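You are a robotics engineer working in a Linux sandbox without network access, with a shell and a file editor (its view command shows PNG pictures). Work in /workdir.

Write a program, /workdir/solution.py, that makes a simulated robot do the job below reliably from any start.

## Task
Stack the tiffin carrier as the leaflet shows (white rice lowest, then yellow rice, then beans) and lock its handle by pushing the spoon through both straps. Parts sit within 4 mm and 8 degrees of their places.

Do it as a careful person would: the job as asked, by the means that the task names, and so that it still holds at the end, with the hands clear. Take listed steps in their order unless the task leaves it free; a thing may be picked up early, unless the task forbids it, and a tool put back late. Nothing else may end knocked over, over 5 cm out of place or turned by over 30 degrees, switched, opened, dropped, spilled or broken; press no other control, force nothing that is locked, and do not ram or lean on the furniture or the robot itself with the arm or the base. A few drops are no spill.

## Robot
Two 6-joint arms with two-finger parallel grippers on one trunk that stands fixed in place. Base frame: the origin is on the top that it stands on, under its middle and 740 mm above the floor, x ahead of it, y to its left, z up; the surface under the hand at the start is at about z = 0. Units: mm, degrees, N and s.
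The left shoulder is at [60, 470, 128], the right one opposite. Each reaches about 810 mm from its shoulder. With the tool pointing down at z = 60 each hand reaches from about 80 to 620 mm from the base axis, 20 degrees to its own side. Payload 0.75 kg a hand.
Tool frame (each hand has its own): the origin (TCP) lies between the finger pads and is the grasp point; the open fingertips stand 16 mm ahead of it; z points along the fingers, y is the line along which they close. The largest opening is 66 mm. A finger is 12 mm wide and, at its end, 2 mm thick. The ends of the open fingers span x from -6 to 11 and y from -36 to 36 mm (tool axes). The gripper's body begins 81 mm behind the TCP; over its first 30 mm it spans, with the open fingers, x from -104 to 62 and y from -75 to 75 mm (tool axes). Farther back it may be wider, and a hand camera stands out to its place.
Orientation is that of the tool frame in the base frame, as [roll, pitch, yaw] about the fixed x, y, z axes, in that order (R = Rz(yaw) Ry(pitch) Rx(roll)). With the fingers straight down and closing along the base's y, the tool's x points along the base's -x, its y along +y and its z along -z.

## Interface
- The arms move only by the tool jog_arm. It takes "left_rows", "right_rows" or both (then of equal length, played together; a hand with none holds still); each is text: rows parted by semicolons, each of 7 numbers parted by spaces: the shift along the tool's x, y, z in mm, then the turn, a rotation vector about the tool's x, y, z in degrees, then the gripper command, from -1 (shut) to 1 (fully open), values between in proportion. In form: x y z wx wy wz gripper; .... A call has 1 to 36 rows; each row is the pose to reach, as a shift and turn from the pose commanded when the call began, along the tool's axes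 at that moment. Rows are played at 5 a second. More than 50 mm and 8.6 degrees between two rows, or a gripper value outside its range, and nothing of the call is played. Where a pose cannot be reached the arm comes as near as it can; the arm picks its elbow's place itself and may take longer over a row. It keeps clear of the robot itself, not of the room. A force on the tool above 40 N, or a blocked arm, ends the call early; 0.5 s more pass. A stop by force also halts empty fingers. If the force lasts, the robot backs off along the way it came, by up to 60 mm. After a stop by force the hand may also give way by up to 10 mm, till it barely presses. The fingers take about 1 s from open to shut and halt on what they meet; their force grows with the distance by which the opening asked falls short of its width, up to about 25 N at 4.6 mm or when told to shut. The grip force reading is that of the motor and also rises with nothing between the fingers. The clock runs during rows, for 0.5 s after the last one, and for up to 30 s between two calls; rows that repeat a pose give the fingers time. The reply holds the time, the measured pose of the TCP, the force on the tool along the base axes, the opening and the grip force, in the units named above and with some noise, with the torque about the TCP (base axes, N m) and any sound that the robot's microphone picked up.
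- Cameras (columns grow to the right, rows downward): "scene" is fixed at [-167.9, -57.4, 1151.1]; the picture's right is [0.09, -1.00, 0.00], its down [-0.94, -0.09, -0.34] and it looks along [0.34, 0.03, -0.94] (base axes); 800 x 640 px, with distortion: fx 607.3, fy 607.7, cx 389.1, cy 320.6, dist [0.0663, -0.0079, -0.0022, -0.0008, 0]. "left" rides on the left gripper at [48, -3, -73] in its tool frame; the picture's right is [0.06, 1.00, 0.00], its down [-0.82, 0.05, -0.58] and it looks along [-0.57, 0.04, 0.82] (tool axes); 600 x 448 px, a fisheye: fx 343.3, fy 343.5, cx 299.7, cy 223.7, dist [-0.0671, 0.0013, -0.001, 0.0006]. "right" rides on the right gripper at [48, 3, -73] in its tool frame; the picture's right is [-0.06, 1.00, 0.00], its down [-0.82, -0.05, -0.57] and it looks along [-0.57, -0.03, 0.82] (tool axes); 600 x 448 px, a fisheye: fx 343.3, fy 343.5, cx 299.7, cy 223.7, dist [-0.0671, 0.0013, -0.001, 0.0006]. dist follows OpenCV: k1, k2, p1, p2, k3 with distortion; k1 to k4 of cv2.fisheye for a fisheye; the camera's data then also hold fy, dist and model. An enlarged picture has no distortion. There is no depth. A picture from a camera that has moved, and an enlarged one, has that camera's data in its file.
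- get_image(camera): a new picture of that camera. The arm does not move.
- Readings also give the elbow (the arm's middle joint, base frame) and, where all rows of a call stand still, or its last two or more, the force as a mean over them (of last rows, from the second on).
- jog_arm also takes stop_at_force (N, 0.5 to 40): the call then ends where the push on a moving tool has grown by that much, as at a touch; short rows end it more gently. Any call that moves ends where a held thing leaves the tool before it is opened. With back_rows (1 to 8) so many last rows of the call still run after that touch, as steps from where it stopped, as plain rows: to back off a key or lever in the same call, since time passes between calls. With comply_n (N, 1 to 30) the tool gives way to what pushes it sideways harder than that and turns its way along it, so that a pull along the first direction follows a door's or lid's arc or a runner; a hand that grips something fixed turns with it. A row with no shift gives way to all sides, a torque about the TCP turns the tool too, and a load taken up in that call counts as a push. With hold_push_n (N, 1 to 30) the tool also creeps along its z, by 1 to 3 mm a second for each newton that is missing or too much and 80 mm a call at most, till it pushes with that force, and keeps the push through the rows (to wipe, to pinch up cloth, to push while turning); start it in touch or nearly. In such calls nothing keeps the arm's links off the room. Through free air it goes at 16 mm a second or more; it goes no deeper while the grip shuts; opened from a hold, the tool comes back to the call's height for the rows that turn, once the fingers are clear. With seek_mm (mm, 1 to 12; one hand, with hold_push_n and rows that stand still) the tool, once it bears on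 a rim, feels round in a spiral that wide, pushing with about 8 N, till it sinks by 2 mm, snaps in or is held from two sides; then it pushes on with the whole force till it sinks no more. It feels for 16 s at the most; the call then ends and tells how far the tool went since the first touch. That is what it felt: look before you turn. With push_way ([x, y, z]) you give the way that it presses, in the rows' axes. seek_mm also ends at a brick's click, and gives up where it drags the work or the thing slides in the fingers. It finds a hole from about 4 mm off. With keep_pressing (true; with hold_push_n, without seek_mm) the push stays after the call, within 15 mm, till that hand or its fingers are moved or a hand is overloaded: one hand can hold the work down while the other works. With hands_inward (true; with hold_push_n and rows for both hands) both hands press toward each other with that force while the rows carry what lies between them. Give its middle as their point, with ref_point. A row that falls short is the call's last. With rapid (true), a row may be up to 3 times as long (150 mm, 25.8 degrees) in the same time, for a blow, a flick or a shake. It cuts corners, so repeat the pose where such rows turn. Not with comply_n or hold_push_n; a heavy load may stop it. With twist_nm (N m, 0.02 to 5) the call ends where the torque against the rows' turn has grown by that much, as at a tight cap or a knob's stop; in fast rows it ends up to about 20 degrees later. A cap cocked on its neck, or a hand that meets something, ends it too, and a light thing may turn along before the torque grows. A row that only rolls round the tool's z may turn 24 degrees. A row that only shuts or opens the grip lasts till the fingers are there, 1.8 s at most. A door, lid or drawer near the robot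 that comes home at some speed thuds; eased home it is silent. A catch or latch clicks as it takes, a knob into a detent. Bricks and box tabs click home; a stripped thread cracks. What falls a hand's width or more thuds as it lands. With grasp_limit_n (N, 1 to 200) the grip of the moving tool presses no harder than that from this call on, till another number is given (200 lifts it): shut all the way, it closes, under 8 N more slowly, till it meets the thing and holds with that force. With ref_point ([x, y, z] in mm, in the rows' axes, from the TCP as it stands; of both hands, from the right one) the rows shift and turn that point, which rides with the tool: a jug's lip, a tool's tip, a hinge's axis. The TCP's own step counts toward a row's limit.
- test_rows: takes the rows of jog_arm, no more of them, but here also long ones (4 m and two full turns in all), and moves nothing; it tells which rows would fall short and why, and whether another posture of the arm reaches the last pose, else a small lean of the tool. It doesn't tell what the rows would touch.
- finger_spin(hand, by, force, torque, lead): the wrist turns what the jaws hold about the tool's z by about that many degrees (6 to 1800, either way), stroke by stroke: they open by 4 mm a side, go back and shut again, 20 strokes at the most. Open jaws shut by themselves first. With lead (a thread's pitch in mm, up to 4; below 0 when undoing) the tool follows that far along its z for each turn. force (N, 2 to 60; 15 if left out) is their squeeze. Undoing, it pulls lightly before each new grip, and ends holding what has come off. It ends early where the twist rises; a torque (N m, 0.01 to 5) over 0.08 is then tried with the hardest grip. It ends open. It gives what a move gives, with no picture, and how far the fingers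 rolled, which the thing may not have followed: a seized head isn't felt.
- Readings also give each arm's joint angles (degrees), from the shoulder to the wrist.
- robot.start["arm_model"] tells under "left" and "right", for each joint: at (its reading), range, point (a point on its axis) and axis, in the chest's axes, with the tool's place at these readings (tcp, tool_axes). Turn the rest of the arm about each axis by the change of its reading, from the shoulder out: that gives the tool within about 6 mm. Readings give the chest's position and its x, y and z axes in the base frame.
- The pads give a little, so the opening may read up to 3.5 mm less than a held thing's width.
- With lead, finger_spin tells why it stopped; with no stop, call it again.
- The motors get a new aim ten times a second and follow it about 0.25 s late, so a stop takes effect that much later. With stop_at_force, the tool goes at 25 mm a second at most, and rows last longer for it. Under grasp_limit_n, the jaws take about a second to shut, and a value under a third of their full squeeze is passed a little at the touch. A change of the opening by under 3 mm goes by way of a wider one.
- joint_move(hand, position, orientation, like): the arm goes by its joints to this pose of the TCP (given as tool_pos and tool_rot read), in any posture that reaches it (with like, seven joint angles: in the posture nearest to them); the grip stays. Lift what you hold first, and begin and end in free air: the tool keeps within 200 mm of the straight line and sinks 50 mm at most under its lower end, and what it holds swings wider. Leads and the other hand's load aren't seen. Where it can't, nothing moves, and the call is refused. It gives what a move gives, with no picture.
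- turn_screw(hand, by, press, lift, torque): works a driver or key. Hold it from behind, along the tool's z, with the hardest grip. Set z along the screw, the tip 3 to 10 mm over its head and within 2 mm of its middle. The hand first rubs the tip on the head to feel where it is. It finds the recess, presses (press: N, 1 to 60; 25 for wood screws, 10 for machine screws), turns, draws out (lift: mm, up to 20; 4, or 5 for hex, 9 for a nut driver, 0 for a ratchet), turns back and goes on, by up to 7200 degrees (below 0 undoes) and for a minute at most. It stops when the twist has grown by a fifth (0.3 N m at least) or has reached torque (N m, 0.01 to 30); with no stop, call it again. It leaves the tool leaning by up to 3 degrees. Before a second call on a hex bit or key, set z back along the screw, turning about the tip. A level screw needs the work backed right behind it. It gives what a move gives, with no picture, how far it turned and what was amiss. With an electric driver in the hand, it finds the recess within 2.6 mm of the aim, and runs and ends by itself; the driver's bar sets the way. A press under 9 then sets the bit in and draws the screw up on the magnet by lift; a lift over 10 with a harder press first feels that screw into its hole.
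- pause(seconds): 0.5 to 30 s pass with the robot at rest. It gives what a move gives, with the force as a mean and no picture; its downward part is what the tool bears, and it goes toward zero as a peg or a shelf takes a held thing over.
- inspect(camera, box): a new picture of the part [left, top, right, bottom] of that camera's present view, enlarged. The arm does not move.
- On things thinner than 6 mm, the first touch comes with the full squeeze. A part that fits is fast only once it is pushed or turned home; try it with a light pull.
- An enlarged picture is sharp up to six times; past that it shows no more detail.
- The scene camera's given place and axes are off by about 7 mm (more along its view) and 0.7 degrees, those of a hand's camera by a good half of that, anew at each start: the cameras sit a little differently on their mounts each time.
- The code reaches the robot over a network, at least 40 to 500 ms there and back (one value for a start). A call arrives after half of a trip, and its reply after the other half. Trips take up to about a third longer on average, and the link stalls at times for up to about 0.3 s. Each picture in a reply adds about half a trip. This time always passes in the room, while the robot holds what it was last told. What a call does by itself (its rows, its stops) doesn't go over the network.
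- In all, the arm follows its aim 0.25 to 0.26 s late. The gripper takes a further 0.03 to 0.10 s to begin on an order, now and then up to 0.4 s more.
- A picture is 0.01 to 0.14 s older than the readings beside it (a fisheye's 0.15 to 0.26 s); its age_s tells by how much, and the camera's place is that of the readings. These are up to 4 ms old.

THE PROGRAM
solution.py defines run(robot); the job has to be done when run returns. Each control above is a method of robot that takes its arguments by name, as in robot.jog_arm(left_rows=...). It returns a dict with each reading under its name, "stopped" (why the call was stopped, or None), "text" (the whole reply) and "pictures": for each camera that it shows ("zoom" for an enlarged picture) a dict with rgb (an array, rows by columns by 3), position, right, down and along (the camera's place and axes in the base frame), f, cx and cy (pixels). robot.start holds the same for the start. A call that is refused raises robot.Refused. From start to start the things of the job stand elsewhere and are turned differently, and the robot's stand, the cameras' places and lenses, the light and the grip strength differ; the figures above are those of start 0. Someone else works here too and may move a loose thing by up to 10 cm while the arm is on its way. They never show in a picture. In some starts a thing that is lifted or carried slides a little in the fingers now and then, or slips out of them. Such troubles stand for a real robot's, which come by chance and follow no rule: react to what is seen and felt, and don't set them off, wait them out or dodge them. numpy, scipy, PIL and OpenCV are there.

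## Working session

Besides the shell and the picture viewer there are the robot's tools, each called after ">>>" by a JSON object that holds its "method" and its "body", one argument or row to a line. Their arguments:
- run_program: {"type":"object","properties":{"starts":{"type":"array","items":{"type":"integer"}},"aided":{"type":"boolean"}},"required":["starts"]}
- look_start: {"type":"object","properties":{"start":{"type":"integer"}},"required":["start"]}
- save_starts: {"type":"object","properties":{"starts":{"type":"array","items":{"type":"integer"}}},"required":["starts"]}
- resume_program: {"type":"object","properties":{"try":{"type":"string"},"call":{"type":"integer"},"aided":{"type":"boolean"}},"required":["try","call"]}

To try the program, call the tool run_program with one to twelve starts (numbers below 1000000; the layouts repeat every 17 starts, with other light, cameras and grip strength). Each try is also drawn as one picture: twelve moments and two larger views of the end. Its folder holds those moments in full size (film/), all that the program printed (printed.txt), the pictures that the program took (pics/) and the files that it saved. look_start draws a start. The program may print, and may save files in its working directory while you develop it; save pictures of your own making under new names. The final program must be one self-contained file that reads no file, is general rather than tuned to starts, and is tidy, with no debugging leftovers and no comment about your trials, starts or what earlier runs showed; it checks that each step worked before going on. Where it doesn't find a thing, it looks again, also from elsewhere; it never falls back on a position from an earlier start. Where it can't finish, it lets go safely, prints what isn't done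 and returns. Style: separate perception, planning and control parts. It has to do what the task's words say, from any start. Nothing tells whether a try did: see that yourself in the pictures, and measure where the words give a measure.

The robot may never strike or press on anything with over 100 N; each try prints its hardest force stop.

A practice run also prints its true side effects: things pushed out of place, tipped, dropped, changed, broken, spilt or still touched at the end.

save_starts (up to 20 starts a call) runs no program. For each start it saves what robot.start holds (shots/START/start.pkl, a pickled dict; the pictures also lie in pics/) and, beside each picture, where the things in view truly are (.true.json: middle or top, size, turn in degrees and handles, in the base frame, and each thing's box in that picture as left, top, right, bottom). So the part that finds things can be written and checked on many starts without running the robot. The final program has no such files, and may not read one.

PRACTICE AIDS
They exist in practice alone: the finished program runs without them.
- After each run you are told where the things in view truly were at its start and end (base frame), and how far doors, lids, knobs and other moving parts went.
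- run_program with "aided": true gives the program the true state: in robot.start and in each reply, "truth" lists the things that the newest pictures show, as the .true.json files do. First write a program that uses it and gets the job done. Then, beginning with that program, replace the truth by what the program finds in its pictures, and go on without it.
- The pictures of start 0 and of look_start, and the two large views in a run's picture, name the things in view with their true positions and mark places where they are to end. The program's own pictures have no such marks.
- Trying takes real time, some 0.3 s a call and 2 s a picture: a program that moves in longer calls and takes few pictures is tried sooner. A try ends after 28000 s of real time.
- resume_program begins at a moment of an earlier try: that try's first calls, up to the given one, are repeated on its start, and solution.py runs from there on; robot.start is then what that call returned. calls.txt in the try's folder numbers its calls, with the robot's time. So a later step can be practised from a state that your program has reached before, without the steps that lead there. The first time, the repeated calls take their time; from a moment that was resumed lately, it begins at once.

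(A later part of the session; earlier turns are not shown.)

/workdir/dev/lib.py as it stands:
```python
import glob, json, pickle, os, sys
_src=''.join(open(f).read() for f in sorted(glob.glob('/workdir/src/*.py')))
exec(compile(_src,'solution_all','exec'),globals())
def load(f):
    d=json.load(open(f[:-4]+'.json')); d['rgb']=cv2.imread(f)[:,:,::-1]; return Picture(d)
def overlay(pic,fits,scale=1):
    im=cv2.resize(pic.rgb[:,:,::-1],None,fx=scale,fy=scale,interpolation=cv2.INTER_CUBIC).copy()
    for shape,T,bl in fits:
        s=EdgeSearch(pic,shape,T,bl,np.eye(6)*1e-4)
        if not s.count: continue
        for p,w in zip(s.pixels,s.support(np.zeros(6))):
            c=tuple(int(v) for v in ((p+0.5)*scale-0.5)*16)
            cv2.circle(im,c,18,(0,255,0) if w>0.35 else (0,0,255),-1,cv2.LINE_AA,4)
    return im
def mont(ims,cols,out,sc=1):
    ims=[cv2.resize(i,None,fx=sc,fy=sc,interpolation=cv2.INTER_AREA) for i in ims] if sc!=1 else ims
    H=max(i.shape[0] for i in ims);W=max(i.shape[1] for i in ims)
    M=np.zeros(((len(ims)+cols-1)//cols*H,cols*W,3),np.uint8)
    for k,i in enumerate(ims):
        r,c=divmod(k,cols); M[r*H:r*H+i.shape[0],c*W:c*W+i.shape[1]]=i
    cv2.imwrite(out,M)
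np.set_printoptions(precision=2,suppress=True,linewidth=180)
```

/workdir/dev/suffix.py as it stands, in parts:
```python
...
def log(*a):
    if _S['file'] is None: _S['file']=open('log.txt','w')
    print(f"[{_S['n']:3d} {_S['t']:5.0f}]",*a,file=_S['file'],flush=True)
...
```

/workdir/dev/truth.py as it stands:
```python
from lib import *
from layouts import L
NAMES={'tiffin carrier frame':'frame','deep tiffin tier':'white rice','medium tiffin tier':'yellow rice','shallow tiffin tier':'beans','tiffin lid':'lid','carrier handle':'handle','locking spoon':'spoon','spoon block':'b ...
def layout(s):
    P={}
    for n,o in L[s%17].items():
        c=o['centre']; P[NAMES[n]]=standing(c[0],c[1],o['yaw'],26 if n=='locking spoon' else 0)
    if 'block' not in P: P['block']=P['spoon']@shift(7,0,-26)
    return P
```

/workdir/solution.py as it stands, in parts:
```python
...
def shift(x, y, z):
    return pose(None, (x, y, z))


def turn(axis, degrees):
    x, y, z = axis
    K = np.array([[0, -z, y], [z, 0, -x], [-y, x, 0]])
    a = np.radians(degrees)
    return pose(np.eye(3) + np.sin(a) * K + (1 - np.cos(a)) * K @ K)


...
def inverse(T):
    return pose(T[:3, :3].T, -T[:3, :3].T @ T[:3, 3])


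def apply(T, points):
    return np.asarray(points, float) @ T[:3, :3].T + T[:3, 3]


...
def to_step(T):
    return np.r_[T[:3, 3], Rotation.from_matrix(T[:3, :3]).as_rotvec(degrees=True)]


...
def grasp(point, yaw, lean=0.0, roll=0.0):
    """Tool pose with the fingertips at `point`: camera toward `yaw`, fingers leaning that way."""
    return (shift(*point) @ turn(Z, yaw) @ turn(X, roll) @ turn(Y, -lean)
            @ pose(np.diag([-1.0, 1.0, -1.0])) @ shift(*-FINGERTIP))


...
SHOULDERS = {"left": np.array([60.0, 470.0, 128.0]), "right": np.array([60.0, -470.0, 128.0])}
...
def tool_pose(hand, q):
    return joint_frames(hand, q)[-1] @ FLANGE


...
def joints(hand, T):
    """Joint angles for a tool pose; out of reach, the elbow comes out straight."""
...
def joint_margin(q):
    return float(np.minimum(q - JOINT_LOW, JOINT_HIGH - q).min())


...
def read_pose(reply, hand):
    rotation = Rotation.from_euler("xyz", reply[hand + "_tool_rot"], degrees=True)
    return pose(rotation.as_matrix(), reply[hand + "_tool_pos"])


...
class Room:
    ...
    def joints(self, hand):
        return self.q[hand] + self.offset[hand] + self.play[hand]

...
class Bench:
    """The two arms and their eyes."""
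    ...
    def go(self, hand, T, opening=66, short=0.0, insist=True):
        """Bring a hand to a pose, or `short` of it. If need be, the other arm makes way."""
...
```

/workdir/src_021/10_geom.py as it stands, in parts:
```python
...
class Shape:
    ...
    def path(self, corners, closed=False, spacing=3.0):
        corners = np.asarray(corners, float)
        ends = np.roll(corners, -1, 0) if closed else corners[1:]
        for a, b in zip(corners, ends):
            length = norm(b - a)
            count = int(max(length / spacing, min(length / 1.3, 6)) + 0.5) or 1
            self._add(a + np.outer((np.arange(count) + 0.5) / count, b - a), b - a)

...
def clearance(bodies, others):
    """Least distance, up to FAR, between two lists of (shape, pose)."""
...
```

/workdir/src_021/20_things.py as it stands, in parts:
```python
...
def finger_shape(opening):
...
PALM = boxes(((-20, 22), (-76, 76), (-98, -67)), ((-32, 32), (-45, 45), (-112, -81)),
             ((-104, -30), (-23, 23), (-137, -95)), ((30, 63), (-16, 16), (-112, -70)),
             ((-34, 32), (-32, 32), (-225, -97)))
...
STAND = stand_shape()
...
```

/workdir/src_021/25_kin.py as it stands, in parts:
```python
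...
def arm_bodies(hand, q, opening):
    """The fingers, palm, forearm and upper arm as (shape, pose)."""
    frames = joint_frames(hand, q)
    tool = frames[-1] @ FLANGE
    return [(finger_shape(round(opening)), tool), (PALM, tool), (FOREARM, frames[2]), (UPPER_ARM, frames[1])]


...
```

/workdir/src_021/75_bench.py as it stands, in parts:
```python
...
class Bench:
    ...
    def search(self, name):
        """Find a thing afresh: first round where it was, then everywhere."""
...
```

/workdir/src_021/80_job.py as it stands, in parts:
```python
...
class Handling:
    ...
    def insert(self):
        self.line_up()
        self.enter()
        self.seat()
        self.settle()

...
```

```bash
cd /workdir && cat src/60_plan.py
```

```text
# ----------------------------------------------------------------------------
# Planning: grips, viewpoints and routes
# ----------------------------------------------------------------------------

APPROACH = 75.0       # from where a hand looks at a part to where it grips it
BACK_OFF = 24.0       # from a part that is let go to where the fingers are clear
LIFT = 35.0
FREE_GAP = 28.0       # kept from everything on a route
CRUISE = 68.0         # kept over the table on a route, since loose things may have been moved
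WORK_LIMIT = 690.0    # the table's far side
RIGHTED = shift(0, -17, 0) @ handle_tipped(25)    # let go like this, the handle sinks onto its plate


def toppled(T):
    return tilt_of(T) > 90


def room_for(bodies, obstacles):
    """Clearance of the bodies from the obstacles, the table and the far side."""
    least = clearance(bodies, obstacles)
    for shape, T in bodies[1:]:
        skin = apply(T, shape.skin)
        least = min(least, skin[:, 2].min(), WORK_LIMIT + FREE_GAP - skin[:, 0].max())
    return least


def reach_cost(hand, tools):
    margin = min(joint_margin(joints(hand, T)) for T in tools)
    return np.inf if margin < -5 else 2 * max(1 - margin / 22, 0) ** 2 + max(-margin, 0)


def room_cost(hand, tools, part, obstacles):
    """The cost of passing the tool poses with open fingers, and the first of them also with shut ones."""
    least = FAR
    for T, opening in [(T, part.opening) for T in tools] + [(tools[0], part.widths[0])]:
        least = min(least, room_for(arm_bodies(hand, joints(hand, T), opening), obstacles))
        if least < 2:
            return np.inf
    return 4 * max(1 - (least - 6) / 18, 0) ** 2 + max(6 - least, 0)


class Site:
    """A place where a part is taken or left, in one of its allowed turns.

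    `way` lists the part's poses on its way in; the last is where it stands.
    """

    def __init__(self, way, back):
        self.way, self.back, self.pose = way, back, way[-1]

    def cost(self, grip):
        return 0.0

    def last_tool(self, grip):
        return self.pose @ grip

    def tools(self, grip):
        last = self.last_tool(grip)
        return [last] + [T @ grip for T in self.way[-2::-1]] + [last @ shift(0, 0, -self.back)]


class SpoonSite(Site):
    """The spoon may start out rolled, which eases the arm's reach, and comes level as it goes home."""

    def __init__(self, frame, roll):
        home = frame @ shift(SPOON_HOME, 0, SPOON.seat + 2)
        start = np.array([SPOON_WAIT - SPOON_TIP - SPOON_HOME, 0, 0, roll, 0, 0])
        super().__init__([home @ from_step(start * share) for share in np.linspace(1, 0, 6)], BACK_OFF)
        self.roll = roll

    def cost(self, grip):
        """The hand's camera sees the tip and the holes only from the bowl's side of the fingers."""
        return (self.roll / 22) ** 2 + 15 * (grip[0, 0] < 0)

    def last_tool(self, grip):
        return self.pose @ shift(0 if by_bowl(grip) else SPOON_REST, 0, 0) @ grip


def table_sites(part, T):
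    return [Site([shift(0, 0, LIFT) @ T @ turn(Z, a), T @ turn(Z, a)], APPROACH) for a in part.turns]


def carrier_sites(part, frame):
    if part is SPOON:
        return [SpoonSite(frame @ turn(Z, a), roll) for a in (0, 180) for roll in range(-16, 17, 8)]
    heights = np.linspace(STRAP_TOP + 18, part.seat, int((STRAP_TOP - part.seat) / 30) + 2)
    return [Site([frame @ turn(Z, a) @ shift(0, 0, z) for z in heights], BACK_OFF) for a in part.turns]


class Transfer:
    """One hand takes a part at one site with a grip and leaves it at another.

    A wide turn of the wrist on the way is awkward when the fingers lean.
    """

    def __init__(self, hand, grip, source, target, cost):
        self.hand, self.grip, self.source, self.target = hand, grip, source, target
        swing = (joints(hand, source.pose @ grip) - joints(hand, target.pose @ grip))[5]
        self.cost = cost + (swing / 200 * (180 - tilt_of(grip)) / 30) ** 2


def alike(A, B):
    return norm(to_step(inverse(A) @ B)) < 20


class GripPlanner:
    """Finds the hand and grip for moving a part, shunning transfers that have failed."""

    def __init__(self, part, obstacles, failed=()):
        self.part, self.obstacles = part, obstacles
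        self.grips = {hand: [(cost + sum(1.5 for t in failed if t.hand == hand and alike(t.grip, grip)), grip)
                             for cost, grip in part.grips] for hand in HANDS}

    def _above_table(self, T):
        """Each hand's grips that keep the fingertips out of the table with the part at T."""
        return {hand: [(cost, grip) for cost, grip in grips if apply(T @ grip, FINGERTIP)[2] > -2]
                for hand, grips in self.grips.items()}

    def _reachable(self, hand, grips, sites):
        """For each grip, the (cost, site) within the arm's reach."""
        found = [[(site.cost(grip) + reach_cost(hand, site.tools(grip)), site) for site in sites] for _, grip in grips]
        return [[option for option in options if option[0] < np.inf] for options in found]

    def _best_site(self, hand, grip, options):
        best = (np.inf, None)
        for cost, site in sorted(options, key=lambda o: o[0]):
            if cost < best[0]:
                cost += room_cost(hand, site.tools(grip), self.part, self.obstacles)
                best = min(best, (cost, site), key=lambda o: o[0])
        return best

    def _ranked(self, hand, grips, site_lists, count):
        """The cheapest few (cost, grip, sites) that serve one site of each list."""
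        reachable = zip(grips, *(self._reachable(hand, grips, sites) for sites in site_lists))
        hopes = [(cost + sum(min(o[0] for o in options) for options in ends), cost, grip, ends)
                 for (cost, grip), *ends in reachable if all(ends)]
        found = []
        for hope, cost, grip, ends in sorted(hopes, key=lambda h: h[0]):
            if len(found) >= count and hope >= found[count - 1][0]:
                break
            sites = []
            for options in ends[::-1]:
                if cost < np.inf:
                    extra, site = self._best_site(hand, grip, options)
                    cost, sites = cost + extra, [site] + sites
            if cost < np.inf:
                found = sorted(found + [(cost, grip, sites)], key=lambda f: f[0])
        return found[:count]

    def site(self, hand, grip, sites):
        """The site that suits a given grip best."""
        for _, _, (site,) in self._ranked(hand, [(0, grip)], [sites], 1):
            return site
        raise Trouble(f"the {hand} hand cannot put the {self.part.name} down as it holds it")

    def direct(self, sources, targets):
        """The best single transfer, or None."""
        found = [Transfer(hand, grip, *sites, cost) for hand, grips in self._above_table(sources[0].pose).items()
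                 for cost, grip, sites in self._ranked(hand, grips, [sources, targets], 4)]
        return min(found, key=lambda t: t.cost, default=None)

    def next_transfer(self, sources, targets):
        """The transfer to make now, and whether it ends at a target rather than on the table."""
        direct = self.direct(sources, targets)
        if direct is None or direct.cost > 4.5:
            relay = self.relay(sources, targets)
            if relay and (direct is None or relay.cost < direct.cost - 1.7):
                return relay, False
        if direct is None:
            raise Trouble(f"no grip takes the {self.part.name} to the carrier")
        return direct, True

    def _joined(self, ends, sites):
        """The best transfer between one of each hand's ranked (cost, grip, sites) and one of the sites, or None."""
        best = None
        for hand in HANDS:
            for cost, grip, (end,) in ends[hand]:
                if best is None or cost < best.cost:
                    extra, site = self._best_site(hand, grip, self._reachable(hand, [(0, grip)], sites)[0])
                    if site:
                        transfer = Transfer(hand, grip, end, site, cost + extra)
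                        best = transfer if best is None or transfer.cost < best.cost else best
        return best

    def relay(self, sources, targets):
        """The best transfer to a free spot from which a second one reaches the target, with the cost of both."""
        first, second = ({hand: self._ranked(hand, grips, [sites], 8) for hand, grips in self._above_table(T).items()}
                         for T, sites in ((sources[0].pose, sources), (self.part.rest, targets)))
        period = 360 // len(self.part.turns)
        spots = []
        for x, y, yaw in itertools.product(range(120, 521, 50), range(-400, 401, 50), range(0, period, 30)):
            T = standing(x, y, yaw) @ self.part.rest
            landings = sites = table_sites(self.part, T)
            if toppled(sources[0].pose):
                landings = [tipped for site in sites for tipped in table_sites(self.part, site.pose @ RIGHTED)]
            hope = sum(min([cost + reach_cost(hand, [site.pose @ grip]) for hand in HANDS
                            for cost, grip, _ in ends[hand][:3] for site in near[::len(near) // 8 + 1]], default=np.inf)
                       for ends, near in ((first, landings), (second, sites)))
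            if hope < np.inf and clearance([(self.part.shape, T)], self.obstacles) > 35:
                spots.append((hope + norm(T[:3, 3] - targets[0].pose[:3, 3]) / 1000, landings, sites))
        found = []
        for _, landings, sites in sorted(spots, key=lambda s: s[0])[:25]:
            onward = self._joined(second, sites)
            there = onward and self._joined(first, landings)
            if there:
                there.cost += onward.cost
                found.append(there)
        return min(found, key=lambda t: t.cost, default=None)


def looking(eye, target, aim):
    """Tool pose whose camera at `eye` has the target `aim` degrees off the fingers."""
    sight = np.asarray(target, float) - eye
    lean = 90 - np.degrees(np.arcsin(-sight[2] / norm(sight))) - aim
    return pose(grasp(eye, heading(sight), lean)[:3, :3], eye) @ shift(-48, 0, 73)


def viewpoints(hand, target, distances, elevations):
    """Reachable (cost, tool pose, way to the eye) round a target."""
    for distance, elevation, bearing, aim in itertools.product(distances, elevations, range(0, 360, 12), (16, 40)):
        way = (turn(Z, bearing) @ turn(Y, -elevation))[:3, 0]
        T = looking(target + distance * way, target, aim)
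        cost = reach_cost(hand, [T])
        if cost < np.inf:
            yield cost + distance / 150, T, way


def hidden_share(camera, lens, points, bodies):
    hidden = ~lens.shows(lens.project(apply(inverse(camera), points)), 15)
    for shape, T in bodies:
        back = inverse(T)
        hidden |= shape.hides(apply(back, camera[:3, 3]), apply(back, points), 3.0)
    return hidden.mean()


def best_viewpoint(hand, mount, lens, options, points, blockers, obstacles):
    """The cheapest of the (cost, tool pose) that sees the points and keeps clear of the obstacles."""
    best = (np.inf, None)
    for cost, T in sorted(options, key=lambda o: o[0]):
        if cost >= best[0]:
            break
        cost += 8 * hidden_share(T @ mount, lens, points, blockers + [(finger_shape(66), T)])
        if cost < best[0] and room_for(arm_bodies(hand, joints(hand, T), 66), obstacles) > FREE_GAP + 8:
            best = (cost, T)
    if best[1] is None:
        raise Trouble(f"the {hand} hand finds no place to look from")
    return best[1]


def levelled(T):
    """The pose with its z turned upright by the shortest way."""
    axis = np.cross(T[:3, 2], Z)
    return pose(turn(unit(axis), tilt_of(T))[:3, :3] @ T[:3, :3], T[:3, 3])


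class RoutePlanner:
    """Finds a free way for one arm. What it holds, as (shape, pose in the tool), stays level."""

    def __init__(self, hand, opening, obstacles, held=None):
        self.hand, self.opening, self.obstacles, self.held = hand, opening, obstacles, held

    def between(self, a, b, share):
        """Joint angles so far along the leg from a to b."""
        q = a + (b - a) * share
        if self.held is None:
            return q
        load = self.held[1]

        def tilt(q):
            T = tool_pose(self.hand, q) @ load
            return to_step(inverse(levelled(T)) @ T)

        T = levelled(tool_pose(self.hand, q) @ load) @ from_step(tilt(a) * (1 - share) + tilt(b) * share)
        return joints(self.hand, T @ inverse(load))

    def _room(self, q):
        """The tool's place, the arm's clearance and the height of its lowest point."""
        bodies = arm_bodies(self.hand, q, self.opening)
        if self.held:
            bodies.append((self.held[0], bodies[0][1] @ self.held[1]))
        return (bodies[0][1][:3, 3], room_for(bodies, self.obstacles),
                min(apply(T, shape.skin)[:, 2].min() for shape, T in bodies))

    def _clear(self, q, ends, gap):
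        """Whether a posture keeps the gap and the height, or less of them only near the route's ends."""
        place, room, height = self._room(q)
        return (room >= min([gap] + [least - 3 + norm(place - end) / 6 for end, least, _ in ends])
                and height >= min([CRUISE] + [lowest - 6 + norm((place - end)[:2]) / 2 for end, _, lowest in ends]))

    def _free(self, a, b, ends, gap):
        count = int(np.abs((b - a) * JOINT_LEVERS).max() / 22) + 2
        samples = np.array([self.between(a, b, t) for t in np.linspace(0, 1, count + 1)])
        return (min(map(joint_margin, samples)) > min(joint_margin(a), joint_margin(b), 0) - 4
                and np.abs(np.diff(samples, axis=0)).max() < 30
                and all(self._clear(samples[i], ends, gap) for i in np.argsort(np.arange(count + 1) % 4)))

    def _exits(self, q):
        """Stops on the way out of a posture: higher up, nearer to the shoulder and aside."""
        T = tool_pose(self.hand, q)
        inward = (SHOULDERS[self.hand] + HAND_LENGTH * T[:3, 2] - T[:3, 3]) * [1, 1, 0]
        for height, radius, swing in itertools.product((T[2, 3], T[2, 3] + 50, 220, 290, 350), (700, 430, 330, 240),
                                                       (0, -15, 15)):
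            step = max(height - T[2, 3], 0) * Z + max(norm(inward) - radius, 0) * unit(inward)
            yield joints(self.hand, shift(*step) @ T) + (swing, 0, 0, 0, 0, 0)

    def _scattered(self, start, goal, count):
        """Stops at random round the route's ends."""
        for q in np.random.default_rng(0).uniform(np.minimum(start, goal) - 30, np.maximum(start, goal) + 30, (count, 6)):
            if self.held:
                q = joints(self.hand, levelled(tool_pose(self.hand, q) @ self.held[1]) @ inverse(self.held[1]))
            yield q

    def route(self, start, goal):
        """Joint angles of the stops on a short free way from start to goal."""
        ends = [self._room(start), self._room(goal)]
        if self._free(start, goal, ends, FREE_GAP):
            return [goal]
        for gap, count, power in ((FREE_GAP, 0, 1), (FREE_GAP * 0.7, 400, 2)):
            stops = np.unique([*self._exits(start), *self._exits(goal), *self._scattered(start, goal, count)], axis=0)
            stops = np.array([start, goal] + [q for q in stops if joint_margin(q) > 0 and self._clear(q, ends, gap)])
            lengths = np.linalg.norm((stops[:, None] - stops) * JOINT_LEVERS, axis=2) ** power + 200 ** power
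            free = functools.lru_cache(None)(lambda i, j: self._free(stops[i], stops[j], ends, gap))
            for _ in range(60 + count):
                onward, way = dijkstra(lengths, indices=1, return_predecessors=True)[1], [0]
                while onward[way[-1]] >= 0:
                    way.append(onward[way[-1]])
                blocked = next((leg for leg in zip(way, way[1:]) if not free(*leg)), None)
                if blocked is None:
                    break
                lengths[blocked] = lengths[blocked[::-1]] = np.inf
            if way[-1] == 1 and blocked is None:
                return stops[way[1:]]
        raise NoWay(f"the {self.hand} arm finds no free way")
```

```bash
cd /workdir && sed -n 1,218p src/20_things.py
```

```text
# ----------------------------------------------------------------------------
# Geometry: the things and the robot
# ----------------------------------------------------------------------------

STRAP_TOP = 185.0
STRAP_IN, STRAP_OUT = 55.0, 57.5
HOLE_LOW, HOLE_HIGH = 168.0, 174.0
LOOP_DROP = 16.9      # underside of a tier's loops, below its rim
PLATE_END = 66.0
ROLLER_Z = 50.3
SPOON_TIP, SPOON_STEM, SPOON_BOWL = -99.5, 41.0, 79.0
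BOWL_WIDTHS = (24, 31)
SPOON_HOME = 13.0     # the spoon's middle, from the carrier's axis toward its bowl
SPOON_WAIT = 79.0     # its tip, from that axis, before it goes in
SPOON_REST = 23.5     # how far it is from home when the fingers on its stem come to the carrier
FINGERTIP = np.array([2.5, 0.0, 16.0])
EMPTY = 0.7           # jaws that shut further than this hold nothing


def frame_shape():
    s = Shape()
    s.oval(57.7, 0)
    s.oval(57.7, 3)
    s.solid(np.r_[ring(57.7, 0), ring(57.7, 3)])
    half = [(9, 3), (9, 177), (5, STRAP_TOP)]
    outline = half + [(-y, z) for y, z in half[::-1]]
    hole = [(5.6, HOLE_LOW), (5.6, HOLE_HIGH), (-5.6, HOLE_HIGH), (-5.6, HOLE_LOW)]
    for k in (1, -1):
        x = (k * STRAP_IN, k * STRAP_OUT)
        for cut in (outline, hole):
            s.cut([(x[0], y, z) for y, z in cut], (x[1] - x[0]) * X)
        s.block(x, (-9, 9), (0, HOLE_LOW))
        s.block(x, (5.6, 9), (HOLE_LOW - 1, 177))
        s.block(x, (-9, -5.6), (HOLE_LOW - 1, 177))
        s.solid(np.r_[box_corners(x, (-9, 9), (HOLE_HIGH, 177)), box_corners(x, (-5, 5), (STRAP_TOP,))])
    return s


def tier_shape(height):
    s = Shape()
    s.oval(52, height)
    s.oval(50.3, height)
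    s.oval(51.9, 4)
    s.rod((0, 0, 4), (0, 0, height), 51.9)
    s.solid(np.r_[ring(49, 0), ring(49, 4)])
    z = (height - LOOP_DROP, height - 8.1)
    for k in (1, -1):
        for x, y in ((62, 12.7), (59.7, 10.4)):
            root = np.sqrt(52 ** 2 - y ** 2)
            for level in z:
                s.path([(k * root, y, level), (k * x, y, level), (k * x, -y, level), (k * root, -y, level)])
            for side in (y, -y):
                s.path([(k * x, side, z[0]), (k * x, side, z[1])])
        s.block((k * 59.7, k * 62), (-12.7, 12.7), z)
        for m in (1, -1):
            s.block((k * 49, k * 62), (m * 10.4, m * 12.7), z)
    return s


def lid_shape():
    s = Shape()
    for radius, z in ((53, 4.4), (53, 6.3), (11.8, 15.1), (11.8, 24)):
        s.oval(radius, z)
    s.rod((0, 0, 15.1), (0, 0, 24), 11.8)
    s.solid(np.r_[ring(53, 4.4), ring(53, 6.3), ring(12, 12)])
    return s


def handle_shape():
    s = Shape()
    s.cut([(PLATE_END, 17, 0), (PLATE_END, -17, 0), (-PLATE_END, -17, 0), (-PLATE_END, 17, 0)], 3 * Z)
    s.block((-53.5, 53.5), (-17, 17), (0, 3))
    s.rod((-30, 0, ROLLER_Z), (30, 0, ROLLER_Z), 7.7)
    for k in (1, -1):
        s.cut([(k * 53.5, 10.2, 0), (k * 59, 10.2, 0), (k * 59, -10.2, 0), (k * 53.5, -10.2, 0)], 3 * Z)
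        s.block((k * 59, k * PLATE_END), (-17, 17), (0, 3))
        for m in (1, -1):
            s.block((k * 50, k * PLATE_END), (m * 10.2, m * 17), (0, 3))
            s.rod((k * 44, m * 14, 3), (k * 44, m * 14, 30.2), 1.6)
            s.rod((k * 44, m * 14, 30.2), (k * 39.6, m * 1.8, ROLLER_Z), 1.6)
    return s


def spoon_shape():
    """Only the tip and the bowl tell how far along the spoon lies, so their edges weigh more."""
    s = Shape()
    half = [(58, 4), (SPOON_TIP + 8.5, 4), (SPOON_TIP, 1.7)]
    top = np.array([(x, y, 0) for x, y in half + [(x, -y) for x, y in half[::-1]]], float)
    for face in (top, top - 2 * Z):
        s.path(face[:2])
        s.path(face[1:-1], spacing=0.7)
        s.path(face[-2:])
    s.solid(np.r_[top, top - 2 * Z])
    s.oval(20.7, 0, x=SPOON_BOWL, width=14.25, spacing=0.9)
    s.solid(np.r_[ring(1, 0, 16) * (20.5, 14, 1), ring(1, -6, 8) * (6, 4, 1)] + SPOON_BOWL * X)
    return s


def boxes(*spans):
    s = Shape()
    for span in spans:
        s.block(*span)
    return s


def leaflet_shape():
    s = Shape()
    s.solid(np.r_[box_corners((-210, 210), (-100, 100), (0,)), box_corners((-210, 210), (35, 100), (268,))])
    return s


def stand_shape():
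    """The mast and the bases of both arms."""
    s = Shape()
    s.solid(np.r_[ring(54, 0, 12), ring(54, 95, 12)])
    s.block((-120, 35), (-45, 45), (95, 600))
    for y in (470, -470):
        for radius, top in ((108, 5), (70, 82), (52, 150)):
            s.solid(np.r_[ring(radius, 0, 12), ring(radius, top, 12)] + (60, y, 0))
    return s


@functools.lru_cache(maxsize=None)
def finger_shape(opening):
    s = Shape()
    for k in (1, -1):
        def at(*corners):
            return np.array([(x, k * (opening / 2 + 0.3 + y), z) for x, y, z in corners])

        s.path(at((-16.8, 4, -24), (-2.5, 0, 16), (7.6, 0, 16), (7.6, 1.5, 16), (13.9, 14.6, -14)), spacing=1.5)
        s.solid(at((-2.5, 0, 16), (7.6, 0, 16), (-2.5, 1.5, 16), (7.6, 1.5, 16),
                   (-16.8, 4, -24), (16, 4, -24), (-14, 18, -24), (16, 18, -24)))
        s.solid(at(*box_corners((-16.8, 16), (4, 18), (-24,)), *box_corners((-25, 28), (5, 26), (-38, -52)),
                   *box_corners((-19, 19), (5, 26), (-70,))))
    return s


FRAME = frame_shape()
BLOCK = boxes(((-55, 55), (-25, 25), (0, 12)), ((-51.5, -41.5), (-25, 25), (12, 24)),
              ((43.5, 53.5), (-25, 25), (12, 24)))
LEAFLET = leaflet_shape()
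PALM = boxes(((-20, 22), (-76, 76), (-98, -67)), ((-32, 32), (-45, 45), (-112, -81)),
             ((-104, -30), (-23, 23), (-137, -95)), ((30, 63), (-16, 16), (-112, -70)),
             ((-34, 32), (-32, 32), (-225, -97)))
FOREARM = boxes(((0, 300), (-36, 36), (-36, 36)))
UPPER_ARM = boxes(((-30, 30), (-50, 50), (150, 260)), ((-30, 95), (-55, 55), (260, 335)))
STAND = stand_shape()


def grasp(point, yaw, lean=0.0, roll=0.0):
    """Tool pose with the fingertips at `point`: camera toward `yaw`, fingers leaning that way."""
    return (shift(*point) @ turn(Z, yaw) @ turn(X, roll) @ turn(Y, -lean)
            @ pose(np.diag([-1.0, 1.0, -1.0])) @ shift(*-FINGERTIP))


class Part:
    """One loose part: its shape, its height in the stack and the ways to hold it.

    `grips` are (cost, tool pose in the part's frame), and hold as well after any
    of the `turns`. `widths` bounds what the jaws meet and `opening` how wide they
    come to it. At the height `entry` the part begins to thread over the straps.
    """

    def __init__(self, name, shape, seat, entry, widths, opening, grips, turns=(0, 180), rest=np.eye(4)):
        self.name, self.shape, self.seat, self.entry, self.rest = name, shape, seat, entry, rest
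        self.widths, self.opening, self.grips, self.turns = widths, opening, grips, turns


def tier_part(name, height, seat):
    grips = []
    for angle, side, lean in itertools.product(range(30, 151, 6), (90, -90), range(-40, 41, 8)):
        point = apply(turn(Z, angle), (51.1, 0, height - 17 + abs(lean) / 16))
        grips.append(((lean / 25) ** 2 + ((angle - 90) / 60) ** 2, grasp(point, angle + side, lean)))
    return Part(name, tier_shape(height), seat, STRAP_TOP + LOOP_DROP - height, (EMPTY, 5), 22, grips)


def lid_part():
    grips = [((lean / 25) ** 2, grasp((0, 0, 16), 0, lean) @ shift(0, 0, 2.2)) for lean in range(0, 41, 8)]
    return Part("lid", lid_shape(), 140.6, STRAP_TOP - 4.4, (18.5, 26.5), 44, grips, turns=range(0, 360, 15))


def handle_tipped(angle):
    """The handle's pose when it is tipped over a long edge of its plate."""
    return turn(X, angle) @ shift(0, 17, -3 * (angle > 90))


def handle_part():
    """The grips from the side are for a handle that has toppled."""
    grips = [((lean / 25) ** 2 + (roll / 20) ** 2, grasp((0, 0, ROLLER_Z), 0, lean, roll) @ shift(0, 0, 14))
             for lean in range(-32, 33, 8) for roll in range(-40, 41, 8)]
    grips += [((lean / 25) ** 2 + ((roll - 89) / 12) ** 2, grasp((0, 0, ROLLER_Z), 0, lean, side * roll) @ shift(0, 0, 5))
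              for lean in range(-30, 31, 15) for roll in (81, 89, 97) for side in (1, -1)]
    return Part("handle", handle_shape(), HOLE_LOW - 3, STRAP_TOP, (10.5, 18.5), 38, grips)


def spoon_part():
    """On its block the spoon can be taken deeper than on the table, where the fingertips touch.

    The grips away from SPOON_STEM are for a spoon that lies where that place is hard to get at.
    """
    kinds = [(0, SPOON_STEM, 9, range(-28, 29, 4)), (3, SPOON_STEM, 6, range(-40, 41, 4)),
             (4, 5, 6, range(-32, 33, 16)), (5, -35, 6, range(-32, 33, 16)), (16, SPOON_BOWL, 7, range(-32, 33, 8))]
    grips = [(cost + ((lean - yaw / 22) / 30) ** 2 + (yaw == 0),
              grasp((x, 0, -1), yaw, lean) @ shift(0, 0, depth - abs(lean) / 25))
             for cost, x, depth, leans in kinds for yaw in (0, 180) for lean in leans]
    return Part("spoon", spoon_shape(), HOLE_LOW + 2, None, (5, 9.5), 44, grips, (0,), shift(0, 0, 4.8) @ turn(Y, -1.6))


def by_bowl(grip):
    return apply(grip, FINGERTIP)[0] > (SPOON_STEM + SPOON_BOWL) / 2


TIERS = [tier_part("white rice", 58, 3), tier_part("yellow rice", 50, 57), tier_part("beans", 42, 103)]
LID, HANDLE, SPOON = lid_part(), handle_part(), spoon_part()
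PARTS = TIERS + [LID, HANDLE, SPOON]
SHAPES = {"frame": FRAME, "block": BLOCK, "leaflet": LEAFLET, **{part.name: part.shape for part in PARTS}}
```

```bash
cd /workdir && cat src/*.py > solution.py && cat >> solution.py <<'EOF'

import pickle, time
np.set_printoptions(precision=1, suppress=True, linewidth=200)
def run(robot):
    hand='right'
    start=read_pose(robot.start,hand)
    def test(T):
        s=to_step(inverse(start)@T)
        return robot.test_rows(right_rows=" ".join(f"{v:.2f}" for v in (*s,0.33)))
    T=tool_pose(hand,np.array([14.78,-23.5,61.5,-2.5,55.2,-48.6]))
    for dz in (10,0,-8):
        r=test(shift(0,0,dz)@T); print(dz,r['text'][:500],list(r))
    out=[]; t0=time.time(); rng=np.random.default_rng(1)
    while len(out)<700 and time.time()-t0<400:
        rad=rng.uniform(110,260); b=rng.uniform(-20,100); z=rng.choice([rng.uniform(0,50),rng.uniform(0,260)])
        T=grasp(SHOULDERS[hand]*[1,1,0]+apply(turn(Z,b),(rad,0,z)),b+rng.uniform(-170,170),rng.choice([0,rng.uniform(-40,40)]))
        if joint_margin(joints(hand,T))<2: continue
        try: out.append((T,test(T)['text']))
        except robot.Refused as e: out.append((T,'REFUSED '+str(e)))
    pickle.dump(out,open('probe.pkl','wb')); print(len(out),time.time()-t0)
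    bench=Bench(robot); arm=bench.arms[hand]
    T=tool_pose(hand,np.array([14.78,-23.5,61.5,-2.5,55.2,-48.6]))
    bench.go(hand,shift(0,0,60)@T,44)
    jog=robot.jog_arm
    for step in ("0 0 20 0 0 0 .33;0 0 40 0 0 0 .33;0 0 55 0 0 0 .33;0 0 70 0 0 0 .33;0 0 70 0 0 0 .33","0 0 5 0 0 0 .33;0 0 5 0 0 0 .33","0 0 -40 0 0 0 .33;0 0 -40 0 0 0 .33;0 0 -40 0 0 0 .33"):
        r=jog(right_rows=step); print([l for l in r['text'].split('\n') if not l.startswith('left')][:14],r['stopped'],[k for k in r if not k.startswith(('left','right'))])
EOF
```

```text
(no output)
```

>>> {"method": "run_program", "body": {
  "starts": [2],
  "aided": true
}}

```text
start 2: the program ran to its end; ended at 146 s after 709 calls; force stops 0; side effects: none; picture: runs/022_start2/film.png
truly, at the start (base frame, mm): tiffin carrier frame middle [393.0, 138.0, 92.0], turned 102.0 degrees; deep tiffin tier middle [159.0, -52.0, 29.0], turned 80.0 degrees; medium tiffin tier middle [266.0, 472.0, 25.0], turned -158.0 degrees; shallow tiffin tier middle [203.0, 165.0, 21.0], turned 22.0 degrees; tiffin lid middle [307.0, -100.0, 12.0], turned 0.0 degrees; carrier handle middle [242.0, 312.0, 29.0], turned 141.0 degrees; locking spoon middle [64.0, -258.0, 23.0], turned -93.0 degrees; leaflet middle [528.0, -236.0, 133.0], turned -95.0 degrees; spoon block middle [63.0, -265.0, 12.0], turned -93.0 degrees
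truly, at the end (base frame, mm): tiffin carrier frame middle [393.0, 138.0, 92.0], turned 102.0 degrees; deep tiffin tier middle [159.0, -52.0, 29.0], turned 80.0 degrees; medium tiffin tier middle [266.0, 472.0, 25.0], turned -158.0 degrees; shallow tiffin tier middle [203.0, 165.0, 21.0], turned 22.0 degrees; tiffin lid middle [307.0, -100.0, 12.0], turned 0.0 degrees; carrier handle middle [242.0, 312.0, 29.0], turned 141.0 degrees; locking spoon middle [64.0, -258.0, 23.0], turned -93.0 degrees; spoon block middle [63.0, -265.0, 12.0], turned -93.0 degrees; leaflet middle [528.0, -236.0, 133.0], turned -95.0 degrees
d fall short', 'truth', 'pictures']
-8 right hand would fall short: row 1 (row 1: the arm would meet the robot's body; short by 13.0 mm and 2.0 degrees; no clear posture reaches the last pose from here; it does with the tool turned by [-5.0, 14.0, 0.0] degrees about the base axes) ['stopped', 'text', 'right hand would fall short', 'truth', 'pictures']
700 287.99321269989014
['time: 143.6', 'right_tool_pos: [213.5, -440.1, 54.6]', 'right_tool_rot: [179.0, -3.6, -114.8]', 'right_wrist_force: [0.7, 1.3, 3.3]', 'right_ft_torque: [0.0, 0.05, 0.0]', 'right_grip_width: 44.0', 'right_gripper_force: 0.1', 'right_joint angles: [13.8, -26.5, 0.0, 150.9, -2.6, 58.8, -50.0]', 'right_elbow: [-17.7, -488.0, 425.6]', "right hand out of reach, approached as far as the arm can: row 3 (row 3: the arm would meet the robot's body; short by 7.0 mm and 0.0 degrees)", "right joints allow a turn about the tool's z of: [170.0, -40.0]", 'chest position: [-0.1, -0.1, 128.0]', 'chest axes: [[1.0, 0.0, 0.0], [0.0, 1.0, 0.0], [0.0, 0.0, 1.0]]'] None ['stopped', 'text', 'time', 'chest position', 'chest axes', 'truth', 'pictures']
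['time: 144.5', 'right_tool_pos: [213.4, -440.1, 54.3]', 'right_tool_rot: [179.0, -3.6, -114.8]', 'right_wrist_force: [0.6, 1.5, 2.9]', 'right_ft_torque: [0.04, 0.08, -0.04]', 'right_grip_width: 44.0', 'right_gripper_force: 0.2', 'right_joint angles: [13.8, -26.5, 0.0, 150.9, -2.6, 58.7, -50.0]', 'right_elbow: [-17.7, -488.0, 425.6]', "right hand out of reach, approached as far as the arm can: row 1 (row 1: the arm would meet the robot's body; short by 5.0 mm and 0.0 degrees)", "right joints allow a turn about the tool's z of: [170.0, -40.0]", 'chest position: [-0.1, -0.1, 128.0]', 'chest axes: [[1.0, 0.0, 0.0], [0.0, 1.0, 0.0], [0.0, 0.0, 1.0]]'] None ['stopped', 'text', 'time', 'chest position', 'chest axes', 'truth', 'pictures']
['time: 145.8', 'right_tool_pos: [212.5, -439.9, 87.1]', 'right_tool_rot: [178.0, -4.5, -114.8]', 'right_wrist_force: [0.6, -1.7, -3.6]', 'right_mean force: [-0.18, -1.13, -3.18]', 'right_ft_torque: [0.02, -0.08, 0.07]', 'right_grip_width: 44.0', 'right_gripper_force: 0.1', 'right_joint angles: [14.1, -30.2, 0.0, 146.1, -2.5, 68.5, -50.0]', 'right_elbow: [-35.5, -493.2, 416.6]', "right joints allow a turn about the tool's z of: [220.0, -120.0]", 'chest position: [-0.1, -0.1, 128.0]', 'chest axes: [[1.0, 0.0, 0.0], [0.0, 1.0, 0.0], [0.0, 0.0, 1.0]]'] None ['stopped', 'text', 'time', 'chest position', 'chest axes', 'truth', 'pictures']
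```

```bash
cd /workdir/dev && cat > t_self.py <<'EOF'
from lib import *
import re, collections
out=pickle.load(open('/workdir/runs/022_start2/probe.pkl','rb'))
print(collections.Counter(re.sub(r'-?[\d.]+','N',t)[:130] for T,t in out).most_common(8))
rows=[]
for T,t in out:
    bad='no clear posture' in t or ("robot's body" in t and 'another' not in t)
    ok='fall short' not in t
    if not(ok or bad): continue
    q=joints('right',T); B=arm_bodies('right',q,44)
    m=re.search(r'short by ([\d.]+) mm',t)
    # distance of each palm box from the base axis
    ax=[]
    for P in (B[0][0].skin,PALM.skin):
        W=apply(T,P)-SHOULDERS['right']*[1,1,0]; ax.append(W)
    rows.append((bad,clearance(B[:2],[(STAND,np.eye(4))]),float(m.group(1)) if m else 0,T))
c=np.array([(r[0],r[1],r[2]) for r in rows])
for lo in range(-30,100,8): s=(c[:,1]>=lo)&(c[:,1]<lo+8); print(lo,s.sum(),int(c[s,0].sum()))
T=tool_pose('right',np.array([14.78,-23.5,61.5,-2.5,55.2,-48.6])); print('108',clearance(arm_bodies('right',joints('right',T),44)[:2],[(STAND,np.eye(4))]))
pickle.dump(rows,open('/tmp/self.pkl','wb'))
EOF
python3 t_self.py; sed -n '/^class Shape/,$p' ../src/10_geom.py
```

```text
[('every row is in reach', 505), ("right hand would fall short: row N (row N: the arm would meet the robot's body; short by N mm and N degrees; no clear posture reac", 134), ('right hand would fall short: row N (row N: joint N at its end (N is at the shoulder); short by N mm and N degrees; another posture', 44), ('right hand would fall short: row N (row N: joint N at its end (N is at the shoulder); short by N mm and N degrees; no clear postur', 17)]
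-30 0 0
-22 7 7
-14 20 20
-6 24 24
2 33 30
10 49 38
18 43 23
26 45 9
34 43 0
42 392 0
50 0 0
58 0 0
66 0 0
74 0 0
82 0 0
90 0 0
98 0 0
108 28.287919912009002
class Shape:
    """A rigid body as visible edges and as convex solids that hide and collide."""

    def __init__(self):
        self.points = np.zeros((0, 3))
        self.tangents = np.zeros((0, 3))
        self.rods = []
        self.solids = []
        self.skin = np.zeros((0, 3))
        self.low, self.high = np.full(3, np.inf), np.full(3, -np.inf)

    def _add(self, points, tangents):
        self.points = np.r_[self.points, points]
        self.tangents = np.r_[self.tangents, np.broadcast_to(unit(tangents), points.shape)]

    def path(self, corners, closed=False, spacing=3.0):
        corners = np.asarray(corners, float)
        ends = np.roll(corners, -1, 0) if closed else corners[1:]
        for a, b in zip(corners, ends):
            length = norm(b - a)
            count = int(max(length / spacing, min(length / 1.3, 6)) + 0.5) or 1
            self._add(a + np.outer((np.arange(count) + 0.5) / count, b - a), b - a)

    def oval(self, radius, z, x=0.0, width=None, spacing=3.0):
        width = width or radius
        count = int(max(np.pi * (radius + width) / spacing, 32))
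        a = np.arange(count) * 2 * np.pi / count
        self._add(np.c_[x + radius * np.cos(a), width * np.sin(a), np.full(count, float(z))],
                  np.c_[-radius * np.sin(a), width * np.cos(a), np.zeros(count)])

    def cut(self, outline, depth):
        """Edges of a flat outline drawn out along `depth`."""
        outline = np.asarray(outline, float)
        self.path(outline, closed=True)
        self.path(outline + depth, closed=True)
        for corner in outline:
            self.path([corner, corner + depth])

    def solid(self, corners):
        hull = ConvexHull(np.asarray(corners, float))
        planes = hull.equations
        self.solids.append(planes[np.unique(planes.round(3), axis=0, return_index=True)[1]])
        skin = [self.skin]
        for face in hull.points[hull.simplices]:
            for a, b in zip(face, np.roll(face, 1, 0)):
                skin.append(np.linspace(a, b, int(norm(b - a) / 12) + 2))
        skin = np.concatenate(skin)
        self.skin = skin[np.unique((skin / 6).round(), axis=0, return_index=True)[1]]
        self.low, self.high = np.minimum(self.low, hull.min_bound), np.maximum(self.high, hull.max_bound)

    def block(self, x, y, z):
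        self.solid(box_corners(x, y, z))

    def rod(self, a, b, radius):
        """A cylinder: its outline depends on where it is seen from."""
        a, b = np.array(a, float), np.array(b, float)
        self.rods.append((a, b, radius))
        along = unit(b - a)
        side = unit(np.cross(along, X if abs(along[0]) < 0.9 else Y))
        section = ring(radius, 0, 24 if radius > 5 else 6) @ np.array([side, np.cross(along, side), along])
        self.solid(np.r_[a + section, b + section])

    def edges(self, eye):
        """Edge points and their directions, for an eye in the shape's frame."""
        points, tangents = [self.points], [self.tangents]
        for a, b, radius in self.rods:
            along = unit(b - a)
            away = eye - a - along * ((eye - a) @ along)
            cosine = radius / norm(away)
            if cosine < 0.98:
                count = int(norm(b - a) / 2.5) + 1
                spine = a + np.outer((np.arange(count) + 0.5) / count, b - a) + radius * cosine * unit(away)
                side = radius * np.sqrt(1 - cosine ** 2) * np.cross(along, unit(away))
                points += [spine + side, spine - side]
                tangents.append(np.tile(along, (2 * count, 1)))
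        return np.concatenate(points), np.concatenate(tangents)

    def hides(self, eye, points, margin):
        """Which sight lines pass through a solid grown by `margin`."""
        hidden = np.zeros(len(points), bool)
        for planes in self.solids:
            at_eye = planes[:, :3] @ eye + planes[:, 3] - margin
            rate = (points - eye) @ planes[:, :3].T
            rate[np.abs(rate) < 1e-9] = 1e-9
            crossing = -at_eye / rate
            enter = np.where(rate < 0, crossing, 0).max(1, initial=0)
            leave = np.where(rate > 0, crossing, 1).min(1, initial=1)
            hidden |= enter < leave
        return hidden

    def gap(self, points):
        """About how far the nearest of the points is from the solids, up to FAR."""
        points = points[((points > self.low - FAR) & (points < self.high + FAR)).all(1)]
        if not len(points):
            return FAR
        return min([FAR] + [(points @ p[:, :3].T + p[:, 3]).max(1).min() for p in self.solids])


def clearance(bodies, others):
    """Least distance, up to FAR, between two lists of (shape, pose)."""
    least = FAR
    for (a, A), (b, B) in itertools.product(bodies, others):
        between = inverse(A) @ B
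        apart = norm(apply(between, b.low + b.high) + between[:3, 3] - a.low - a.high) / 2
        if apart < (norm(a.high - a.low) + norm(b.high - b.low)) / 2 + least:
            least = min(least, a.gap(apply(between, b.skin)), b.gap(apply(inverse(between), a.skin)))
    return least
```

```bash
cd /workdir/dev && cat > t_self2.py <<'EOF'
from lib import *
rows=pickle.load(open('/tmp/self.pkl','rb'))
bad=np.array([r[0] for r in rows])
near=[r for r in rows if -5<r[1]<50]; bad=np.array([r[0] for r in near])
S=SHOULDERS['right']*[1,1,0]
P=[np.r_[apply(r[3],finger_shape(44).skin),apply(r[3],PALM.skin)]-S for r in near]
res=[]
for R in (40,50,60,70,80,90,100,110):
  for H in (20,40,60,80,100,120,140,160,180):
    d=np.array([np.hypot(np.maximum(np.hypot(p[:,0],p[:,1])-R,0),np.maximum(p[:,2]-H,0)).min() for p in P])
    res.append((((d<=d[bad].max())&~bad).sum(),R,H,d[bad].max().round(1),d[~bad].min().round(1)))
for r in sorted(res)[:8]: print(r)
for r,p in zip(near,P):
    if r[0] and r[1]>22:
        rad=np.hypot(p[:,0],p[:,1]); k=(np.hypot(np.maximum(rad-70,0),np.maximum(p[:,2]-82,0))).argmin()
        print(round(r[1],1),r[2],rad[k].round(),p[k,2].round(),apply(inverse(r[3]),p[k]+S).round())
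EOF
python3 t_self2.py
```

```text
(np.int64(26), 110, 80, np.float64(10.2), np.float64(1.2))
(np.int64(30), 90, 60, np.float64(37.3), np.float64(21.3))
(np.int64(31), 100, 80, np.float64(18.9), np.float64(3.4))
(np.int64(32), 60, 40, np.float64(71.9), np.float64(53.4))
(np.int64(33), 40, 20, np.float64(99.8), np.float64(77.0))
(np.int64(34), 50, 20, np.float64(91.9), np.float64(67.0))
(np.int64(35), 70, 40, np.float64(65.6), np.float64(44.3))
(np.int64(35), 80, 60, np.float64(45.3), np.float64(27.3))
25.2 58.0 106.0 84.0 [-104.  -23. -137.]
22.7 11.0 112.0 91.0 [ 28. -48. -38.]
22.1 6.0 99.0 82.0 [ 28. -48. -38.]
22.9 8.0 88.0 108.0 [ 63.  16. -70.]
30.1 8.0 88.0 112.0 [ 22. -76. -67.]
23.2 14.0 98.0 83.0 [-20. -76. -67.]
32.6 32.0 112.0 100.0 [-25.  48. -38.]
28.3 5.0 110.0 91.0 [ 28.  48. -38.]
22.5 6.0 92.0 98.0 [-20.  76. -67.]
24.8 4.0 87.0 111.0 [-20. -76. -67.]
23.6 18.0 106.0 93.0 [-20. -76. -67.]
28.0 4.0 88.0 114.0 [-20.  76. -67.]
22.0 33.0 92.0 99.0 [-104.   23. -137.]
26.7 9.0 93.0 111.0 [ 22.  76. -67.]
30.1 3.0 90.0 112.0 [-20.  76. -67.]
24.2 12.0 104.0 89.0 [-25.  48. -38.]
30.2 20.0 105.0 96.0 [-20.  76. -67.]
27.1 9.0 105.0 81.0 [-25. -48. -38.]
30.8 46.0 113.0 96.0 [-17.  40. -24.]
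22.4 109.0 92.0 106.0 [-20.  76. -67.]
```

```bash
cd /workdir/dev && cat > /tmp/sag.py <<'EOF'
import sys; sys.path.insert(0,'/workdir/dev')
from lib import *
np.set_printoptions(precision=1)
for d in sorted(glob.glob('/workdir/runs/01[6-9]_*')+glob.glob('/workdir/runs/02*')):
    try: fits,moves=pickle.load(open(d+'/log.pkl','rb'))
    except Exception: continue
    big=[m for m in moves if np.abs(m['sag']).max()>3]
    if big: m=big[0]; print(d[-12:],len(big),m['n'],m['hand'],m['sag'],m['q'],tool_pose(m['hand'],m['q'])[:3,3],m['load'])
EOF
python3 /tmp/sag.py; cat t_plan.py
```

```text
/017_start31 6 336 left [ 0.  -4.8  8.3 -0.6 -4.4 -1. ] [-45.8  52.1 -73.5  15.1  98.3 138.9] [511.9  79.1 186.7] spoon
/018_start16 157 471 right [-0.1  0.3 -3.1  0.1  2.3 -0. ] [ 26.6  -9.5  -5.6 -20.9 111.3 -56.9] [ 334.8 -406.6  325. ] None
/020_start91 20 363 right [ 0.3  1.1  2.  -0.3 -4.9  1.2] [ 15.1 -23.2  61.4  -2.7  55.3 -48.6] [ 217.1 -435.8   42.6] None
/020_start92 1 60 left [-0.  -3.2  1.9  0.1 -1.3 -0.2] [-57.5  39.7 -66.5  -0.5 118.2  37.3] [327.3  47.1 256.7] white rice
021_start108 17 382 right [-0.3  2.1  2.   0.  -5.4 -0.3] [ 14.7 -23.5  61.5  -2.4  55.1 -48.8] [ 217.2 -436.    43. ] None
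from truth import *
import time
def home(h): return joints(h,grasp(SHOULDERS[h]*[1,1,0]+[220,0,300],0))
def desc(t,part):
    a=joints(t.hand,t.source.pose@t.grip); b=joints(t.hand,t.target.way[0]@t.grip)
    return f"{t.hand[0]} c{t.cost:.1f} tilt{180-tilt_of(t.grip):.0f} m{joint_margin(a):.0f}/{joint_margin(b):.0f}"+(str(apply(t.grip,FINGERTIP)[::2].round()) if part is SPOON else '')
for s in map(int,sys.argv[1:]):
    P=layout(s); out=[]; t0=time.time()
    for part in PARTS:
        ob=[(SHAPES[n],T) for n,T in P.items() if n!=part.name and not (part is SPOON and n=='block')]+[(STAND,np.eye(4))]
        gp=GripPlanner(part,ob)
        src,tg=table_sites(part,P[part.name]),carrier_sites(part,P['frame'])
        t=gp.direct(src,tg); txt=part.name[:3]+':'+(desc(t,part) if t else '-')
        if t is None or t.cost>4.5:
            r=gp.relay(src,tg)
            if r and (t is None or r.cost<t.cost-1.7):
                txt+=' RELAY '+desc(r,part)
                t=gp.direct(table_sites(part,r.target.pose),tg); txt+=' then '+desc(t,part)
        if t:
            try:
                t1=time.time(); rp=RoutePlanner(t.hand,part.widths[0],ob+arm_bodies(other(t.hand),home(other(t.hand)),66),(part.shape,inverse(t.grip)))
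                st=rp.route(joints(t.hand,t.source.way[0]@t.grip),joints(t.hand,t.target.way[0]@t.grip)); txt+=f' r{len(st)}({time.time()-t1:.0f}s)'
            except Trouble as e: txt+=' NOROUTE'
        P[part.name]=(t.target.pose if t else P['frame']@shift(0,0,part.seat))
        out.append(txt)
    print(s,f'{time.time()-t0:.0f}s',' | '.join(out),flush=True)
```

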